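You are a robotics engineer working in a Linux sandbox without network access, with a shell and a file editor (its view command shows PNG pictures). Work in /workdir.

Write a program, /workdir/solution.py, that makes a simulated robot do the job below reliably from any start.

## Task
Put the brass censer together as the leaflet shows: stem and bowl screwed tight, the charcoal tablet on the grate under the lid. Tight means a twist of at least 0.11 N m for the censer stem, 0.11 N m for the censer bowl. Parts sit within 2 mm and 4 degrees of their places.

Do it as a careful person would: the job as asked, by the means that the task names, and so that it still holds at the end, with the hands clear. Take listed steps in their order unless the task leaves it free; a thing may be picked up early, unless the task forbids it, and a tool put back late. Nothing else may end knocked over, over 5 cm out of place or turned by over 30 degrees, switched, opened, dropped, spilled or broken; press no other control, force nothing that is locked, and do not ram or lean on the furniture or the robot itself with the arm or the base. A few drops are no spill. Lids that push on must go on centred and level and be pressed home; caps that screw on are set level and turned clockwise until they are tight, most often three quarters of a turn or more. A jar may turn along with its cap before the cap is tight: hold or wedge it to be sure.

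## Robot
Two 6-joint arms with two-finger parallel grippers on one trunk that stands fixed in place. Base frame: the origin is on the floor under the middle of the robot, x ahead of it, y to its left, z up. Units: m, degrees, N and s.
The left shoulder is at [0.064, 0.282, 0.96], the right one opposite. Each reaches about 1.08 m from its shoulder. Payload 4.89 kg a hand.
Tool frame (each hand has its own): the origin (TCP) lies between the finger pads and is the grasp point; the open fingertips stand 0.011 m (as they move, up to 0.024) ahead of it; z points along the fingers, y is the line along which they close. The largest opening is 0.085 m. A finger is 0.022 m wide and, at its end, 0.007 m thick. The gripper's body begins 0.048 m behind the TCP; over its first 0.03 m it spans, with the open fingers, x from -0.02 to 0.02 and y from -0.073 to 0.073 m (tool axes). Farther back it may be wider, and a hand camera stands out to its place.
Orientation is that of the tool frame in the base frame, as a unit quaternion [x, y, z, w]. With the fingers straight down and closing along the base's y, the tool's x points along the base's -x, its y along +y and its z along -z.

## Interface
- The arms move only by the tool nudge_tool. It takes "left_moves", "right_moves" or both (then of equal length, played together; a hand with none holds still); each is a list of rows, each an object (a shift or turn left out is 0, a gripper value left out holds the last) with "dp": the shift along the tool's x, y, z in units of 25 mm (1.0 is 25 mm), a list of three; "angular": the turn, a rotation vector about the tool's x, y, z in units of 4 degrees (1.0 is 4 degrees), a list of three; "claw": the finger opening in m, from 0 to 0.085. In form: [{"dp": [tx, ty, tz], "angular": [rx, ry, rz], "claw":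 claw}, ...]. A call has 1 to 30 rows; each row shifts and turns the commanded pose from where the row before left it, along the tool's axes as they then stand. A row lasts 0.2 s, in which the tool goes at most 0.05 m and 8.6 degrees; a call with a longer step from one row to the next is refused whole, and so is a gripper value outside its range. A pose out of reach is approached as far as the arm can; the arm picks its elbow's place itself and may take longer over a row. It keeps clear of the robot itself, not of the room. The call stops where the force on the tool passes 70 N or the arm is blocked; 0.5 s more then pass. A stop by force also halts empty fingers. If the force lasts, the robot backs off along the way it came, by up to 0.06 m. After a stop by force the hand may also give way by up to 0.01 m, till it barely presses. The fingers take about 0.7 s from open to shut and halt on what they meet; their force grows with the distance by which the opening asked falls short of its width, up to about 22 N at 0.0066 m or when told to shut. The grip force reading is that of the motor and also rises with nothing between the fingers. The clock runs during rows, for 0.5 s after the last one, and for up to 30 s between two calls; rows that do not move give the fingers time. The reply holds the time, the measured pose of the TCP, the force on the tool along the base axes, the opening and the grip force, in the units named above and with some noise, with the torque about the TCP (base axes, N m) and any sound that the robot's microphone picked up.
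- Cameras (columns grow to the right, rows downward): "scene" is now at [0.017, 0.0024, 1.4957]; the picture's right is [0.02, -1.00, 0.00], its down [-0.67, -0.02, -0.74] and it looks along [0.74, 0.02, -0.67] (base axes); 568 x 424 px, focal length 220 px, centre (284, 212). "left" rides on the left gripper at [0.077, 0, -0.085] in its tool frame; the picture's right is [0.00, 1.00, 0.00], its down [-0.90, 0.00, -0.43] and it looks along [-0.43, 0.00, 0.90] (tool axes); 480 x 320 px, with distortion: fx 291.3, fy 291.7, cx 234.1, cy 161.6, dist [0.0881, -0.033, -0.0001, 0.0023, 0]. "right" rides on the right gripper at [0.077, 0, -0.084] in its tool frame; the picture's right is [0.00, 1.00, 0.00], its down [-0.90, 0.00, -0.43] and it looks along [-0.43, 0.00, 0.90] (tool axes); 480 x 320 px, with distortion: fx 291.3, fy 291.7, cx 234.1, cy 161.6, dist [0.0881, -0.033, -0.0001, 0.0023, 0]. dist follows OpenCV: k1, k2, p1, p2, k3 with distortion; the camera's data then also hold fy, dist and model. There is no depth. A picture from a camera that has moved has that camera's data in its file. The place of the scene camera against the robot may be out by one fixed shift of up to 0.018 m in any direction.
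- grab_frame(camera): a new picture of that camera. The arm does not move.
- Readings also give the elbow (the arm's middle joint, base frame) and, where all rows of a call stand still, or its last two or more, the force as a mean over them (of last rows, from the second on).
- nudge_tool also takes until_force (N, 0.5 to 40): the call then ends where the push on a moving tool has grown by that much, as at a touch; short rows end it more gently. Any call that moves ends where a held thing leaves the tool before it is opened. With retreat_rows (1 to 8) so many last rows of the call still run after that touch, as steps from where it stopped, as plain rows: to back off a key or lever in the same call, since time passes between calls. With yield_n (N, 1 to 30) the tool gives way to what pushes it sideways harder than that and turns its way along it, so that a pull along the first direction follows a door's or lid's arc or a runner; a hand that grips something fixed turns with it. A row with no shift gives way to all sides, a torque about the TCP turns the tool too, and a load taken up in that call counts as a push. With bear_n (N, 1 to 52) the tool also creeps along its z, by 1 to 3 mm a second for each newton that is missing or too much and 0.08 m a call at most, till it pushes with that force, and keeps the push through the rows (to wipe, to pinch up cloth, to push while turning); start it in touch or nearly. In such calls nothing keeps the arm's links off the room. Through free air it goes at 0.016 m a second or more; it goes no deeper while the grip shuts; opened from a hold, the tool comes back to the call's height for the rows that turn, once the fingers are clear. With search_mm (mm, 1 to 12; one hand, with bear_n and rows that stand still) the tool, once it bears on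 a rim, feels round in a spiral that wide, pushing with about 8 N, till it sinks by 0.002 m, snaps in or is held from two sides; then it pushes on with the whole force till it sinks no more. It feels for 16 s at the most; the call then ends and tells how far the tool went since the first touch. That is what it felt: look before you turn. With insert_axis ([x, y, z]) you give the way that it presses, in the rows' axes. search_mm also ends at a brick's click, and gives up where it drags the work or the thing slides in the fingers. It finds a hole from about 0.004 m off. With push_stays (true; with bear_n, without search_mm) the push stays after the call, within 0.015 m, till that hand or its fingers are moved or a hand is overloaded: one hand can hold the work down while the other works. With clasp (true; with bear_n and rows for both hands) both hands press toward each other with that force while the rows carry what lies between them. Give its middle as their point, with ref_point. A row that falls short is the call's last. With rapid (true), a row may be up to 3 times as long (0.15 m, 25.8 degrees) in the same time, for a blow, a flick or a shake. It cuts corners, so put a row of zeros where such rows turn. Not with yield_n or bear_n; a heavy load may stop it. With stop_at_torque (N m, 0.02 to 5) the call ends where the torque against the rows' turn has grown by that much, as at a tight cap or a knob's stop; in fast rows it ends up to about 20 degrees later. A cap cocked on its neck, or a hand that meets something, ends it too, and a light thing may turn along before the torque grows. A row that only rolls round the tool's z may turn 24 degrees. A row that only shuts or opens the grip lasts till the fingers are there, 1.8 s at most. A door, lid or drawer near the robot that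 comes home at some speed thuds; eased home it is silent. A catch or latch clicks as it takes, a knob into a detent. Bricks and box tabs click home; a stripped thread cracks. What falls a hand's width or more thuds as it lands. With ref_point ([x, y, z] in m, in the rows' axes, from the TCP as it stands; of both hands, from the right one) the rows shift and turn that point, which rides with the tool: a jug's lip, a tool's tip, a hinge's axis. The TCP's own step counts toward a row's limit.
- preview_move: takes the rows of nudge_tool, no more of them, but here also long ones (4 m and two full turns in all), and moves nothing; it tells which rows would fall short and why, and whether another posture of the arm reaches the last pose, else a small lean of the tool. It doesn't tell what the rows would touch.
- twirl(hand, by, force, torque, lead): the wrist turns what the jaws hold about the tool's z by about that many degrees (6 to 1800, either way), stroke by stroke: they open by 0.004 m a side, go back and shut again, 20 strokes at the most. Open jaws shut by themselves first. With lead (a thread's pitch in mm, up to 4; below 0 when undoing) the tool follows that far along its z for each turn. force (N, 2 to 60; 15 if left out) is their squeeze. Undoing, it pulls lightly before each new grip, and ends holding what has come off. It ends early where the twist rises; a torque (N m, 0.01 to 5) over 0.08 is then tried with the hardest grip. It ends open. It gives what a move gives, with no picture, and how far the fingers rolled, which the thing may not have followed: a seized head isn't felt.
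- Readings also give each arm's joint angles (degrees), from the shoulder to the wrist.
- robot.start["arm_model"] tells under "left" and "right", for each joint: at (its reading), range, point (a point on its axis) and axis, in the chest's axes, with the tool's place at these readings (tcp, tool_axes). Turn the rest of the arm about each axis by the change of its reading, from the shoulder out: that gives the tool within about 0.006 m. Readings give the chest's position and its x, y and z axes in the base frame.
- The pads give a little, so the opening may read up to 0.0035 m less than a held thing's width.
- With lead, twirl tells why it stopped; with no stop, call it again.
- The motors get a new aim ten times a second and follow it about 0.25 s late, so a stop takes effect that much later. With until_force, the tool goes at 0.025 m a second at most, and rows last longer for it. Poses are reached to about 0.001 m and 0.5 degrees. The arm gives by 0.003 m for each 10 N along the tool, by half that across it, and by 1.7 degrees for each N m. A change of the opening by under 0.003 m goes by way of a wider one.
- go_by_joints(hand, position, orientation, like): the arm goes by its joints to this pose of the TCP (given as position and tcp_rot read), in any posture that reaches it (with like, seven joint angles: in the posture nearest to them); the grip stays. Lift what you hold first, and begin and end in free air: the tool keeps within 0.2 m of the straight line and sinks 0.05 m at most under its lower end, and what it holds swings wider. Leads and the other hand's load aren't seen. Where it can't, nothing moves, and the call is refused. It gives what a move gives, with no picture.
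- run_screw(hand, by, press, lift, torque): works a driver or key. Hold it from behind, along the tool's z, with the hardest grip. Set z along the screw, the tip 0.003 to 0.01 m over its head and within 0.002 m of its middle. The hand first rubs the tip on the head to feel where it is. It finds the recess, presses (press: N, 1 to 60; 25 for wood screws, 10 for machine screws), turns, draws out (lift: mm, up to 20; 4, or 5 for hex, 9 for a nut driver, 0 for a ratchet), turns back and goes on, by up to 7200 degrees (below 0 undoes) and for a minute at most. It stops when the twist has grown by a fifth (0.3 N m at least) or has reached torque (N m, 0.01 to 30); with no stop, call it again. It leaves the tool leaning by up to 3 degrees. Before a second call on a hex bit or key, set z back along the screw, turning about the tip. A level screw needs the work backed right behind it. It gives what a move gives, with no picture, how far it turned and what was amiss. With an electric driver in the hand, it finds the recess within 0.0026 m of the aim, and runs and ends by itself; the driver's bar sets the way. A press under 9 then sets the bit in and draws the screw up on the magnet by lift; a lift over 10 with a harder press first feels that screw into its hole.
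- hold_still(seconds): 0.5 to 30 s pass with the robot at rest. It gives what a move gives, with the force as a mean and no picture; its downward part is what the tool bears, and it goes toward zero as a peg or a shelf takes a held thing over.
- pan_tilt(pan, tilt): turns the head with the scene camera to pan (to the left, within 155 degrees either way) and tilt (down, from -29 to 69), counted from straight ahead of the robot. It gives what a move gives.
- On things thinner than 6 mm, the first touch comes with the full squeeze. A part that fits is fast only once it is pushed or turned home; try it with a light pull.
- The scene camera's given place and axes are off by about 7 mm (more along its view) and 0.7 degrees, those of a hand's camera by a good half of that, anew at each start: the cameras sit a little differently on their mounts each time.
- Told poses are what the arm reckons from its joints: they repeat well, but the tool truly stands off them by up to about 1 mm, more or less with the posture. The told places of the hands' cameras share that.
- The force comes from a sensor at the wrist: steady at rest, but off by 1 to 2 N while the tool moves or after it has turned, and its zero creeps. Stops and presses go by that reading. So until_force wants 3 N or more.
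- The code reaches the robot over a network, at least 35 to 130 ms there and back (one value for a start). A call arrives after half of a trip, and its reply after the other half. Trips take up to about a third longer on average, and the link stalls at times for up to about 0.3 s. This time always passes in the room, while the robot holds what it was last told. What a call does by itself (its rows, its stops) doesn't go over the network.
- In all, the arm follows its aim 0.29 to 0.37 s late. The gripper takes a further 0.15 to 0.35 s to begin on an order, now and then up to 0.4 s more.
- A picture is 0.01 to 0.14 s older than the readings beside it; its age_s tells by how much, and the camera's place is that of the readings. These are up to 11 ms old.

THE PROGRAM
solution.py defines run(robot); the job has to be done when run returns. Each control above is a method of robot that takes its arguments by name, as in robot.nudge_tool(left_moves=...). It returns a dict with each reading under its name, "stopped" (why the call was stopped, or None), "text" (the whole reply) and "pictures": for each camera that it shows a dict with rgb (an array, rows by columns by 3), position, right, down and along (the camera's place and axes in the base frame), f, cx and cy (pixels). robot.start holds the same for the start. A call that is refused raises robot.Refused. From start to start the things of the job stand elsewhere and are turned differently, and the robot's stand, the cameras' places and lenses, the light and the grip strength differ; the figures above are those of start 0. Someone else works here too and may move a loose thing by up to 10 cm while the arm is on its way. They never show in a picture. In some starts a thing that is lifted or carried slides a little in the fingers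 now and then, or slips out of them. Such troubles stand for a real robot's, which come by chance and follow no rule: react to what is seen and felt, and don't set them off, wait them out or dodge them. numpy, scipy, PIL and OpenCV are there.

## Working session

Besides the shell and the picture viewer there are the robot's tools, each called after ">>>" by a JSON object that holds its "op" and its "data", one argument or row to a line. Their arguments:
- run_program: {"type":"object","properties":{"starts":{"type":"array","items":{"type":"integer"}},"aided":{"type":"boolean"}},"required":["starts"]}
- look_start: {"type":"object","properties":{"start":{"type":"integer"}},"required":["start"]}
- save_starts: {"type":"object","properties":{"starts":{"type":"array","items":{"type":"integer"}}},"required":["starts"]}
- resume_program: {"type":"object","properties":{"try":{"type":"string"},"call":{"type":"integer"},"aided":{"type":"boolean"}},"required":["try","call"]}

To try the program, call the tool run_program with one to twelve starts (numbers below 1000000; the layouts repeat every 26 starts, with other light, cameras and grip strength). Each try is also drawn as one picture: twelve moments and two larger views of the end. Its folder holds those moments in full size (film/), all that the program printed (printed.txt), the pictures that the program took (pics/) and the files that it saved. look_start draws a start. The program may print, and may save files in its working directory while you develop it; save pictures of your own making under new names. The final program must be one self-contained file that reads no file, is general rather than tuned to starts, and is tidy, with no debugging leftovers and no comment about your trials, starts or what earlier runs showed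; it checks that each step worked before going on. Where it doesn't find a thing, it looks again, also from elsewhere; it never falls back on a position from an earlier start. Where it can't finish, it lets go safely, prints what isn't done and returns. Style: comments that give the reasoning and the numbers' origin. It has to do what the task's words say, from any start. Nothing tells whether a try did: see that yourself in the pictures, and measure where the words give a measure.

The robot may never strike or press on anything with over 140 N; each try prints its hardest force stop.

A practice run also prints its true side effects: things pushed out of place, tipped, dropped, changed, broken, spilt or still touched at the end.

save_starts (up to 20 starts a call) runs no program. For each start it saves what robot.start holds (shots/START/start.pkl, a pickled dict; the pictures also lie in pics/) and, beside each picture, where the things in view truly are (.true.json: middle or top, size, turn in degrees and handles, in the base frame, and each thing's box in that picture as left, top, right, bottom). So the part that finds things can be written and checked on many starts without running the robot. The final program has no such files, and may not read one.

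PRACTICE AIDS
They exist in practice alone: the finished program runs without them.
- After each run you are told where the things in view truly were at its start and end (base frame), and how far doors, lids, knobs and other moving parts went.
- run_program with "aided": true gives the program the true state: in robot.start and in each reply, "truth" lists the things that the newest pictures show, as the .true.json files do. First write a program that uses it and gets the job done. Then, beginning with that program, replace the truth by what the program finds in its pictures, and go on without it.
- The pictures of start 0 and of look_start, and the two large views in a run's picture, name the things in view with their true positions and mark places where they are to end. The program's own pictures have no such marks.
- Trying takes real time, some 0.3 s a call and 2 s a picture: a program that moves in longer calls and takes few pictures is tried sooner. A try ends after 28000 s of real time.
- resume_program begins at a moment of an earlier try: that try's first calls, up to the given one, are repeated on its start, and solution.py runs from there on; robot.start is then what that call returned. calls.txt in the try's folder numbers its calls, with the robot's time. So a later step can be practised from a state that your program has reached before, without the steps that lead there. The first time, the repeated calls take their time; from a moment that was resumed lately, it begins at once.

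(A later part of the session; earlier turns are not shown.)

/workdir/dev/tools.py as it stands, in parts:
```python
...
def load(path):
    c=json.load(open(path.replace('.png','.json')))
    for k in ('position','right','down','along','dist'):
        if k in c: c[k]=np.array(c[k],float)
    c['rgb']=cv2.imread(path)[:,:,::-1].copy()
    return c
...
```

```bash
cd /workdir; ls; ls dev; ls runs; cat dev/base2.py; cat dev/kin.py; cat dev/tools.py
```

```text
dev
pics
runs
shots
solution.py
start0
base0.py
base1.py
base2.py
e1.py
e10.py
e11.py
e12.py
e2.py
e3.py
e4.py
e5.py
e6.py
e7.py
e8.py
e9.py
kin.py
mont.py
pp.py
tools.py
002_start1
004_start0
005_start17
006_start17
007_start17
008_start17
009_start17
010_start17
011_start17
012_start17
013_start17
014_start17
015_start17
016_start0
016_start1
016_start13
016_start14
016_start15
016_start2
016_start20
016_start23
016_start25
016_start3
016_start5
016_start7
import numpy as np, cv2, pickle, json, time
from scipy.spatial.transform import Rotation as Rot
def unit(v):
    v=np.asarray(v,float); return v/np.linalg.norm(v)
def tool_R(yaw, tilt):
    return Rot.from_euler('ZY',[yaw,180-tilt],degrees=True).as_matrix()
class Arm:
    def __init__(s,robot,h):
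        s.r=robot; s.h=h; s.last=robot.start; s.p,s.R=s.meas()
    def meas(s): return np.array(s.last[s.h+'_position']), Rot.from_quat(s.last[s.h+'_tcp_rot']).as_matrix()
    def angles(s):
        q=s.last[s.h+'_joint angles']; sg=1 if s.h=='left' else -1
        near=sg*(q[6]-q[0]); y=np.degrees(np.arctan2(-s.R[0,1],s.R[1,1])); y+=360*round((near-y)/360)
        return y,np.degrees(np.arctan2(-s.R[2,0],-s.R[2,2]))
    def send(s,rows,free=False,**k):
        s.last=s.r.nudge_tool(**{s.h+'_moves':rows},**k)
        for r in rows:
            s.p=s.p+s.R@np.array(r.get('dp',[0,0,0]))*0.025; s.R=s.R@Rot.from_rotvec(np.array(r.get('angular',[0,0,0]))*4.,degrees=True).as_matrix()
        p,R=s.meas()
        if s.last['stopped']: s.p,s.R=p,R; print('STOP',s.last['stopped'])
        elif free:
            s.p=s.p+0.5*(p-s.p); s.R=s.R@Rot.from_rotvec(0.3*Rot.from_matrix(s.R.T@R).as_rotvec()).as_matrix()
        return s.last
    def move(s,p,yaw=None,tilt=None,step=0.045,claw=None,rest=1):
        y0,t0=s.angles(); yaw=y0 if yaw is None else yaw; tilt=t0 if tilt is None else tilt
        p=np.asarray(p,float); n=int(max(1,np.ceil(np.linalg.norm(p-s.p)/step),np.ceil(np.hypot(yaw-y0,tilt-t0)/8.2)))
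        rows=[];R=s.R
        for i in range(1,n+1):
            R1=tool_R(y0+(yaw-y0)*i/n,t0+(tilt-t0)*i/n)
            rows.append({'dp':(R.T@(p-s.p)/n/0.025).tolist(),'angular':(Rot.from_matrix(R.T@R1).as_rotvec(degrees=True)/4).tolist()}); R=R1
        if claw is not None: rows[0]['claw']=claw
        rows+=[{}]*rest
        for i in range(0,len(rows),30):
            if s.send(rows[i:i+30],free=i+30>=len(rows))['stopped']: raise RuntimeError('stopped')
        return s.last
    def claw(s,w): return s.send([{'claw':w}])
    def truth(s,names=(),cam=None):
        r=s.r.grab_frame(camera=cam or s.h); T={t['name']:t for t in r['truth']}
        if names: print('   truth',[(n,T[n]['centre'],T[n]['yaw'],T[n]['tilt'],T[n]['foot_top_z']) for n in names if n in T])
        return T
    def show(s,tag):
        r=s.last;h=s.h
        extra={k:v for k,v in r.items() if not (k.startswith('left') or k.startswith('right') or k.startswith('chest') or k.startswith('stopped') or k in('text','pictures','truth','clock','head pan, tilt','arm_model')) and v}
        print(tag,r['clock'],r[h+'_position'],'j6',r[h+'_joint angles'][-1],'F',r[h+'_wrist_force'],'T',r[h+'_wrist_torque'],'o',r[h+'_opening'],r[h+'_grasp_force'],extra)
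def dz(mm,n=1,ang=0): return [{'dp':[0,0,mm/25/n],'angular':[0,0,ang/4/n]}]*n
def take(a,n,xy,gz,w,hd=0):
    x,y=xy
    a.move([*a.p[:2],0.92]); a.move([x,y,0.92],hd,0,claw=w); a.move([x,y,0.83]); a.move([x,y,0.74+gz],hd,0,step=0.015)
    T=a.truth([n])
    assert np.hypot(T[n]['centre'][0]-x,T[n]['centre'][1]-y)<0.003
    a.claw(0); a.show('grip')
def ik(hand,p,R):
    sg=1 if hand=='left' else -1
    base=np.array([0.06,0.42*sg,0.96]); z=R[:,2]
    W=np.asarray(p)-0.2418*z-base
    r=np.hypot(*W[:2]); h=np.arctan2(W[1],W[0])+sg*np.arcsin(0.134/r)
    n=np.array([-np.sin(h),np.cos(h),0]); f=np.array([np.cos(h),np.sin(h),0])
    a=unit(np.cross(z,n)); P=W-0.1*a
    u,v=P@f,P[2]; d2=u*u+v*v
    c=(d2-0.425**2-0.392**2)/(2*0.425*0.392)
    if abs(c)>1: return None
    q3=np.arccos(c); q1=np.arctan2(u,v)-np.arctan2(0.392*np.sin(q3),0.425+0.392*c)
    q4=q1+q3+np.arctan2(a[2],a@f)
    q5=np.arccos(-sg*z@n)
    q6=-sg*np.arctan2(np.cross(-a,R[:,0])@z,-a@R[:,0])
    return np.degrees([-sg*h,q1,0,q3,q4,q5,q6])
import numpy as np, cv2, json
def load(path):
    c=json.load(open(path.replace('.png','.json')))
    for k in ('position','right','down','along','dist'):
        if k in c: c[k]=np.array(c[k],float)
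    c['rgb']=cv2.imread(path)[:,:,::-1].copy()
    return c
def proj(c,P):
    d=np.asarray(P,float)-c['position']
    z=d@c['along']; x=d@c['right']/z; y=d@c['down']/z
    if 'dist' in c:
        k1,k2,p1,p2,k3=c['dist']; r2=x*x+y*y; g=1+k1*r2+k2*r2**2+k3*r2**3
        x,y=x*g+2*p1*x*y+p2*(r2+2*x*x), y*g+p1*(r2+2*y*y)+2*p2*x*y
    return np.stack([c['f']*x+c['cx'],c.get('fy',c['f'])*y+c['cy']],-1)
def side(c,base,zr=(-8,60),xr=38,S=9,gamma=0.7):
    base=np.array(base,float); f=base-c['position']; f[2]=0; D=np.linalg.norm(f); f/=D; rt=np.array([f[1],-f[0],0])
    X,Z=np.meshgrid(np.arange(-xr*S,xr*S)/S,np.arange(zr[1]*S,zr[0]*S,-1)/S)
    P=base+X[...,None]*rt/1000+Z[...,None]*np.array([0,0,1.])/1000
    uv=proj(c,P).astype(np.float32)
    im=cv2.remap(c['rgb'][:,:,::-1].copy(),uv[...,0],uv[...,1],cv2.INTER_CUBIC)
    im=(255*(im/255.)**gamma).astype(np.uint8)
    for x in range(-35,36,5):
        for z in range(-5,zr[1],5): cv2.circle(im,((x+xr)*S,(zr[1]-z)*S),1,(0,255,0) if x and z else (0,0,255),-1)
    for z in range(0,zr[1],10): cv2.putText(im,str(z),(0,(zr[1]-z)*S+4),0,0.4,(255,0,0))
    print('D',D,'cam z over base',c['position'][2]-base[2])
    return im
```

```bash
cd /workdir; cat dev/e12.py; cat dev/e8.py; cat dev/e10.py; cat dev/e11.py; cat dev/mont.py; cat dev/pp.py
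```

```text
GZ={'censer foot':0.024,'censer stem':0.030,'censer bowl':0.04,'censer grate':0.027,'charcoal tablet':0.029,'pierced lid':0.028}
def run(robot):
    A={h:Arm(robot,h) for h in('left','right')}; D=[]; T={t['name']:t for t in robot.start['truth']}
    def shot(a,tag):
        r=robot.grab_frame(camera=a.h); c=r['pictures'][a.h]
        T.update({t['name']:t for t in r['truth']})
        D.append(dict(c,hand=a.h,tag=tag,tcp=a.meas(),truth=dict(T),seen=[t['name'] for t in r['truth']]))
    def ok(h,p,y,t):
        q=ik(h,p,tool_R(y,t)); return q is not None and q[3]>14
    try:
        A['right'].move([0.45,-0.45,1.05],0,0)
        for h,sg in(('left',1),('right',-1)):
            a=A[h]
            for x,t in((0.56,0),(0.76,0),(0.82,20)):
                a.move([x,0.17*sg,1.05],0,t,rest=2); shot(a,'survey')
            base=np.array([0.06,0.42*sg])
            names=sorted([n for n in GZ if n in T],key=lambda n:np.linalg.norm(T[n]['centre'][:2]-base))
            c=np.array(T[names[0]]['centre'][:2]); d=c-base; hd=np.degrees(np.arctan2(d[1],d[0]))+sg*10
            if np.linalg.norm(d)>0.87: c=base+unit(d)*0.87
            for dy,t,z in((0,35,0.86),(0,0,0.86),(110,0,0.86),(-110,0,0.86)):
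                a.move([*c,z],hd+dy,t,rest=2); shot(a,'cal')
            for n in names:
                c=np.array(T[n]['centre'][:2]); d=c-base; hd=np.degrees(np.arctan2(d[1],d[0]))+sg*10
                if c[1]*sg<0: continue
                for t in(0,15,30,45):
                    if ok(h,[*c,0.84],hd,t):
                        a.move([*c,0.84],hd,t,rest=2); shot(a,'hover '+n); break
            a.move([0.45,0.45*sg,1.05],0,0)
    finally:
        pickle.dump(D,open('data.pkl','wb'))
def dz(mm,n=1,ang=0): return [{'dp':[0,0,mm/25/n],'angular':[0,0,ang/4/n]}]*n
def run(robot):
    b=Bot(robot); b.T={t['name']:t for t in robot.start['truth']}
    N=['censer foot','censer stem']
    def go(rows,**k):
        b.last=robot.nudge_tool(left_moves=rows,**k); return b.last
    b.move('right',[0.45,-0.5,1.05])
    take(b,'censer foot',0.024,0.085)
    F=np.array([0.625,-0.06])
    b.move('left',b.pose('left')[0]+[0,0,0.03]); b.move('left',[*F,0.794]); fine(b,'left',[*F,0.7635],tool_R(0,0),step=0.01)
    b.claw('left',0.085); b.move('left',[*F,0.92])
    R=tool_R(10,70); hp=np.array([*F,0.7595])-0.008*np.array([np.cos(.1745),np.sin(.1745),0])
    print(ik('right',hp,R))
    b.move('right',hp+[-0.07,0,0.12],R); b.pic('right'); show('r',b.last,'right')
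    fine(b,'right',hp+[-0.06,0,0.005],R,step=0.02); show('r',b.last,'right')
    fine(b,'right',hp,R,step=0.01); show('r',b.last,'right'); print(b.last['right_joint angles'])
    show('hold',b.claw('right',0),'right')
    truth(b,'left',N); b.pic('scene');b.pic('right')
    take(b,'censer stem',0.030,0.05,hd=20)
    b.move('left',b.pose('left')[0]+[0,0,0.09])
    R=tool_R(110,0)
    fine(b,'left',[*F,0.86],R); truth(b,'left',N)
    fine(b,'left',[*F,0.74+0.025+0.030+0.004],R,step=0.015); truth(b,'left',N)
    show('above',b.last)
    show('down',go(dz(9.5,10)+[{}]*3))
    show('turn',go(dz(0.8)+dz(0,20,300)+[{}]*3)); truth(b,'left',N)
    for k in range(3):
        go(dz(-2)); b.claw('left',0.034); show('free',go(dz(0,15,-300)+[{}]*3)); b.claw('left',0)
        show('push',go(dz(2.8)+[{}]*3))
        show('turn',go(dz(0,20,300)+[{}]*3)); truth(b,'left',N)
    go(dz(-2)); b.claw('left',0.034); show('free',go(dz(0,15,-300)+[{}]*3))
    b.pic('scene')
def run(robot):
    a=Arm(robot,'left')
    N=['censer foot','censer stem','censer bowl']
    F=np.array([0.625,-0.06])
    take(a,'censer bowl',(.7455,.0385),0.040,0.085,hd=40)
    a.move(a.p+[0,0,0.09])
    a.move([*F,0.87],60,0); a.truth(N)
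    a.move([*F,0.844],60,0,step=0.015); a.truth(N)
    a.show('above')
    for i in range(5): a.send(dz(1.9,2)+[{}]*2); a.show('down')
    for k in range(16):
        r=a.send(dz(0,12,120)+[{}]*2,stop_at_torque=0.15); a.show('turn')
        if k%4==0 or r['stopped']: a.truth(N)
        if r['stopped']: break
        a.send(dz(-2)+[{'claw':0.07}]+dz(0,6,-120)+[{},{'claw':0}]+dz(2.33))
    a.send([{'claw':0.07}]); a.move(a.p,0,0); a.claw(0); a.show('shut')
    for i in range(8): a.send(dz(0,1,0.5)+[{}]*2); a.show('step')
    for i in range(3): a.send(dz(0,2,5)+[{}]*2); a.show('step')
    a.truth(N)
    a.claw(0.085); a.show('open')
def run(robot):
    a=Arm(robot,'left'); h=Arm(robot,'right')
    F=np.array([0.6227,-0.0607])
    for n,xy,gz,w,top in (('censer grate',(.829,.142),0.027,0.085,0.0885),('charcoal tablet',(.732,.113),0.029,0.055,0.0985),('pierced lid',(.833,-.026),0.028,0.085,0.1025)):
        N=['censer foot','censer bowl',n]
        take(a,n,xy,gz,w,hd=0)
        a.move(a.p+[0,0,0.14])
        a.move([*F,0.74+gz+0.14],0,0); a.truth(N)
        a.move([*F,0.74+top+gz+0.003],0,0,step=0.01); a.truth(N)
        f0=a.last['left_wrist_force'][2]
        for i in range(22):
            r=a.send(dz(1)+[{}]*2); a.show('down')
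            if r['left_wrist_force'][2]-f0>(4 if 'tablet' in n else 16): break
        a.truth(N)
        if 'tablet' not in n:
            for i in range(7): a.send(dz(-1.5)+[{}]*2); a.show('up')
            a.truth(N)
            a.send(dz(10.5,10)+[{}]*2); a.show('down'); a.send(dz(-6,3))
        a.claw(w)
        a.send(dz(-60,4)); a.truth(N)
    h.claw(0.085); h.move(h.p+[-0.06,-0.01,0.01]);h.move(h.p+[0,0,0.1]); h.truth(['censer foot','censer stem','censer bowl','censer grate','pierced lid','charcoal tablet'])
import sys,cv2,numpy as np
# usage: mont.py out cols scale rot files...
out,cols,scale,rot=sys.argv[1],int(sys.argv[2]),float(sys.argv[3]),int(sys.argv[4])
ims=[]
for f in sys.argv[5:]:
    im=cv2.imread(f)
    if rot: im=im[::-1,::-1].copy()
    im=cv2.resize(im,None,fx=scale,fy=scale,interpolation=cv2.INTER_CUBIC if scale>1 else cv2.INTER_AREA)
    cv2.putText(im,'/'.join(f.split('/')[-3:]).replace('pics/',''),(3,12),0,0.4,(0,255,0),1)
    ims.append(im)
H=max(i.shape[0] for i in ims);W=max(i.shape[1] for i in ims)
rows=(len(ims)+cols-1)//cols
M=np.zeros((rows*H,cols*W,3),np.uint8)
for k,i in enumerate(ims): M[k//cols*H:k//cols*H+i.shape[0],k%cols*W:k%cols*W+i.shape[1]]=i
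cv2.imwrite(out,M)
import re,sys
for l in open(sys.argv[1]):
    m=re.match(r'\s*(\S+) (\S+) (\[.*?\]) j6 (\S+) F (\[.*?\]) T \[.*?, .*?, (.*?)\] o (\S+) \S+ (.*)',l)
    if m: print(*m.groups()[:-1],m[8][:150] if len(m[8])>2 else '')
    else: print(re.sub(r"censer |, \{\}|'",'',l.rstrip()))
```

```bash
cd /workdir; python -c "
import pickle,numpy as np
for s in (0,1,2,3,5,7,13,14,15,20,23,25):
    D=pickle.load(open(f'runs/016_start{s}/data.pkl','rb'))
    print(s,len(D),[d['hand'][0]+':'+d['tag'].replace('hover censer ','').replace('survey','s') for d in D])
d=D[0]
print({k:(v if k not in('rgb','truth') else '') for k,v in d.items()})
for k,v in d['truth'].items(): print(v)
"; ls runs/016_start0 runs/016_start0/pics; python dev/mont.py pics/m.png 4 1 0 runs/016_start0/pics/*.png
```

```text
0 20 ['l:s', 'l:s', 'l:s', 'l:cal', 'l:cal', 'l:cal', 'l:cal', 'l:hover pierced lid', 'l:grate', 'l:foot', 'l:bowl', 'r:s', 'r:s', 'r:s', 'r:cal', 'r:cal', 'r:cal', 'r:cal', 'r:stem', 'r:hover charcoal tablet']
1 20 ['l:s', 'l:s', 'l:s', 'l:cal', 'l:cal', 'l:cal', 'l:cal', 'l:stem', 'l:foot', 'l:grate', 'l:bowl', 'l:hover charcoal tablet', 'r:s', 'r:s', 'r:s', 'r:cal', 'r:cal', 'r:cal', 'r:cal', 'r:hover pierced lid']
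2 20 ['l:s', 'l:s', 'l:s', 'l:cal', 'l:cal', 'l:cal', 'l:cal', 'l:stem', 'l:hover charcoal tablet', 'l:bowl', 'l:hover pierced lid', 'r:s', 'r:s', 'r:s', 'r:cal', 'r:cal', 'r:cal', 'r:cal', 'r:foot', 'r:grate']
3 20 ['l:s', 'l:s', 'l:s', 'l:cal', 'l:cal', 'l:cal', 'l:cal', 'l:bowl', 'l:hover pierced lid', 'l:stem', 'r:s', 'r:s', 'r:s', 'r:cal', 'r:cal', 'r:cal', 'r:cal', 'r:grate', 'r:foot', 'r:hover charcoal tablet']
5 20 ['l:s', 'l:s', 'l:s', 'l:cal', 'l:cal', 'l:cal', 'l:cal', 'l:hover charcoal tablet', 'l:foot', 'l:hover pierced lid', 'l:stem', 'l:grate', 'r:s', 'r:s', 'r:s', 'r:cal', 'r:cal', 'r:cal', 'r:cal', 'r:bowl']
7 20 ['l:s', 'l:s', 'l:s', 'l:cal', 'l:cal', 'l:cal', 'l:cal', 'l:foot', 'l:grate', 'r:s', 'r:s', 'r:s', 'r:cal', 'r:cal', 'r:cal', 'r:cal', 'r:stem', 'r:hover charcoal tablet', 'r:hover pierced lid', 'r:bowl']
13 20 ['l:s', 'l:s', 'l:s', 'l:cal', 'l:cal', 'l:cal', 'l:cal', 'r:s', 'r:s', 'r:s', 'r:cal', 'r:cal', 'r:cal', 'r:cal', 'r:stem', 'r:bowl', 'r:hover charcoal tablet', 'r:grate', 'r:foot', 'r:hover pierced lid']
14 20 ['l:s', 'l:s', 'l:s', 'l:cal', 'l:cal', 'l:cal', 'l:cal', 'l:grate', 'r:s', 'r:s', 'r:s', 'r:cal', 'r:cal', 'r:cal', 'r:cal', 'r:hover charcoal tablet', 'r:bowl', 'r:hover pierced lid', 'r:foot', 'r:stem']
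15 20 ['l:s', 'l:s', 'l:s', 'l:cal', 'l:cal', 'l:cal', 'l:cal', 'l:bowl', 'l:stem', 'l:hover pierced lid', 'l:foot', 'l:hover charcoal tablet', 'r:s', 'r:s', 'r:s', 'r:cal', 'r:cal', 'r:cal', 'r:cal', 'r:grate']
20 20 ['l:s', 'l:s', 'l:s', 'l:cal', 'l:cal', 'l:cal', 'l:cal', 'l:stem', 'l:grate', 'l:hover charcoal tablet', 'r:s', 'r:s', 'r:s', 'r:cal', 'r:cal', 'r:cal', 'r:cal', 'r:hover pierced lid', 'r:foot', 'r:bowl']
23 20 ['l:s', 'l:s', 'l:s', 'l:cal', 'l:cal', 'l:cal', 'l:cal', 'l:hover charcoal tablet', 'l:hover pierced lid', 'l:foot', 'l:bowl', 'l:grate', 'l:stem', 'r:s', 'r:s', 'r:s', 'r:cal', 'r:cal', 'r:cal', 'r:cal']
25 20 ['l:s', 'l:s', 'l:s', 'l:cal', 'l:cal', 'l:cal', 'l:cal', 'r:s', 'r:s', 'r:s', 'r:cal', 'r:cal', 'r:cal', 'r:cal', 'r:grate', 'r:foot', 'r:hover charcoal tablet', 'r:stem', 'r:hover pierced lid', 'r:bowl']
{'position': array([0.4822, 0.1706, 1.137 ]), 'right': array([3.e-04, 1.e+00, 2.e-04]), 'down': array([ 9.020e-01, -3.000e-04,  4.316e-01]), 'along': array([ 4.316e-01,  1.000e-04, -9.020e-01]), 'f': 291.3, 'cx': 234.1, 'cy': 161.6, 'fy': 291.7, 'dist': array([ 0.0881, -0.033 , -0.0001,  0.0023,  0.    ]), 'model': 'radial', 'age_s': 0.037, 'rgb': '', 'hand': 'left', 'tag': 'survey', 'tcp': (array([0.5596, 0.1704, 1.0502]), array([[-1.,  0.,  0.],
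       [ 0.,  1.,  0.],
       [ 0.,  0., -1.]])), 'truth': '', 'seen': ['censer foot', 'censer grate', 'charcoal tablet', 'pierced lid', 'censer stem', 'censer bowl', 'long tape strip', 'tape holder']}
{'name': 'censer foot', 'centre': [0.685, -0.022, 0.752], 'size': [0.06, 0.06, 0.025], 'yaw': 58.0, 'tilt': 0, 'foot_top_z': [0.74, 0.765]}
{'name': 'censer grate', 'centre': [0.705, -0.126, 0.75], 'size': [0.058, 0.058, 0.02], 'yaw': 4.0, 'tilt': 0, 'foot_top_z': [0.74, 0.76]}
{'name': 'charcoal tablet', 'centre': [0.831, -0.159, 0.747], 'size': [0.033, 0.033, 0.015], 'yaw': 0.0, 'tilt': 0, 'foot_top_z': [0.74, 0.755]}
{'name': 'pierced lid', 'centre': [0.951, -0.174, 0.767], 'size': [0.059, 0.059, 0.055], 'yaw': -135.0, 'tilt': 0, 'foot_top_z': [0.74, 0.795]}
{'name': 'censer stem', 'centre': [0.808, -0.031, 0.761], 'size': [0.024, 0.024, 0.042], 'yaw': 3.0, 'tilt': 0, 'foot_top_z': [0.74, 0.782]}
{'name': 'censer bowl', 'centre': [0.925, -0.051, 0.758], 'size': [0.059, 0.059, 0.036], 'yaw': 13.0, 'tilt': 0, 'foot_top_z': [0.74, 0.776]}
{'name': 'long tape strip', 'centre': [0.755, 0.455, 0.827], 'corners': [[0.769, 0.449, 0.809], [0.756, 0.471, 0.845], [0.74, 0.462, 0.845], [0.753, 0.44, 0.809]], 'top_z': 0.845, 'own_corners': [[0.756, 0.471, 0.845], [0.74, 0.462, 0.845], [0.753, 0.44, 0.809], [0.769, 0.449, 0.809]], 'lies_open': 0.69}
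{'name': 'tape holder', 'centre': [0.786, 0.401, 0.791], 'size': [0.065, 0.127, 0.102], 'yaw': -150.0, 'tilt': 0, 'foot_top_z': [0.74, 0.842]}
runs/016_start0:
calls.txt
data.pkl
film
film.png
pics
printed.txt
solution.py

runs/016_start0/pics:
000_left.json
000_left.png
000_right.json
000_right.png
000_scene.json
000_scene.png
003_left.json
003_left.png
006_left.json
006_left.png
008_left.json
008_left.png
010_left.json
010_left.png
013_left.json
013_left.png
015_left.json
015_left.png
018_left.json
018_left.png
020_left.json
020_left.png
023_left.json
023_left.png
025_left.json
025_left.png
027_left.json
027_left.png
031_right.json
031_right.png
033_right.json
033_right.png
036_right.json
036_right.png
038_right.json
038_right.png
040_right.json
040_right.png
043_right.json
043_right.png
046_right.json
046_right.png
048_right.json
048_right.png
051_right.json
051_right.png
```

View /workdir/pics/m.png

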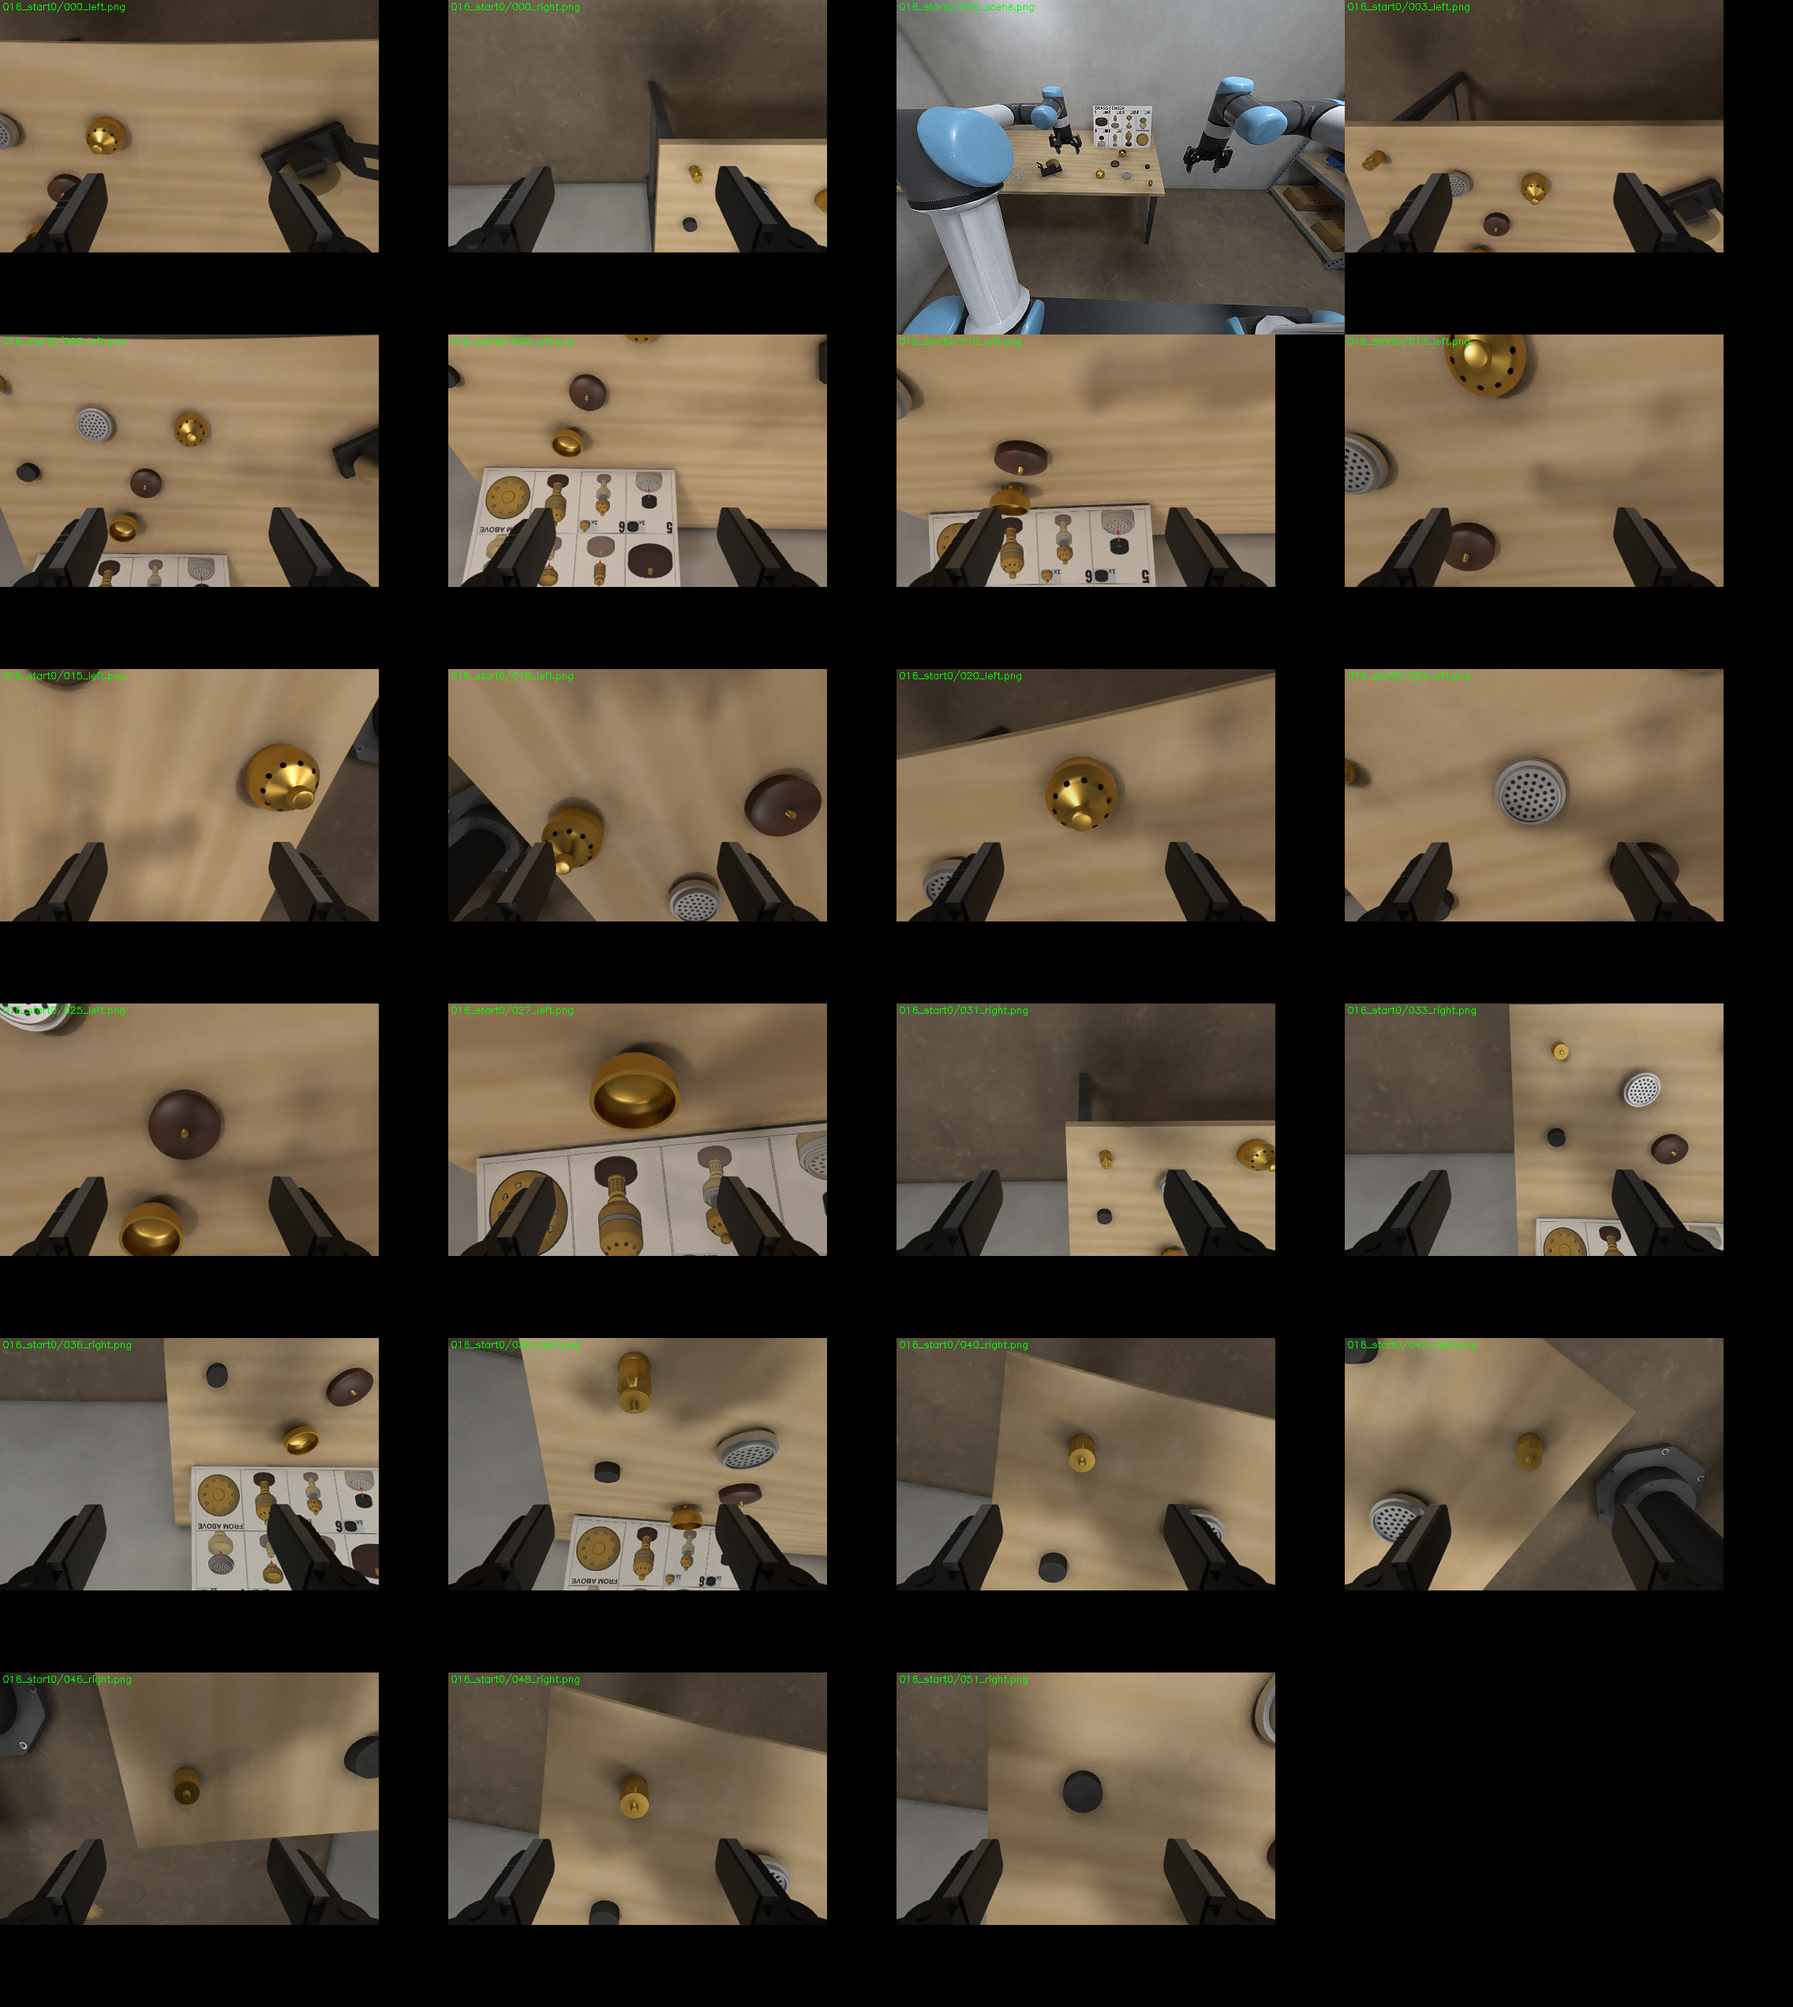

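```bash
cd /workdir; cat > dev/data.py <<'E'
import pickle,numpy as np,cv2
S=(0,1,2,3,5,7,13,14,15,20,23,25)
def data(s): return pickle.load(open(f'/workdir/runs/016_start{s}/data.pkl','rb'))
def mont(ims,cols,out='/workdir/pics/m.png',scale=1):
    ims=[i if i.ndim==3 else np.dstack([i]*3) for i in ims]
    H=max(i.shape[0] for i in ims);W=max(i.shape[1] for i in ims)
    rows=(len(ims)+cols-1)//cols
    M=np.zeros((rows*H,cols*W,3),np.uint8)
    for k,i in enumerate(ims): M[k//cols*H:k//cols*H+i.shape[0],k%cols*W:k%cols*W+i.shape[1]]=i
    if scale!=1: M=cv2.resize(M,None,fx=scale,fy=scale,interpolation=cv2.INTER_AREA if scale<1 else cv2.INTER_CUBIC)
    cv2.imwrite(out,M[:,:,::-1])
E
cd dev; python -c "
from data import *
ims=[]
for s in S:
    D=data(s)
    for h in('left','right'):
        d=[d for d in D if d['hand']==h and d['tag']=='survey'][1]
        ims.append(d['rgb'])
mont(ims,6,scale=0.66)
"
```

```text
(no output)
```

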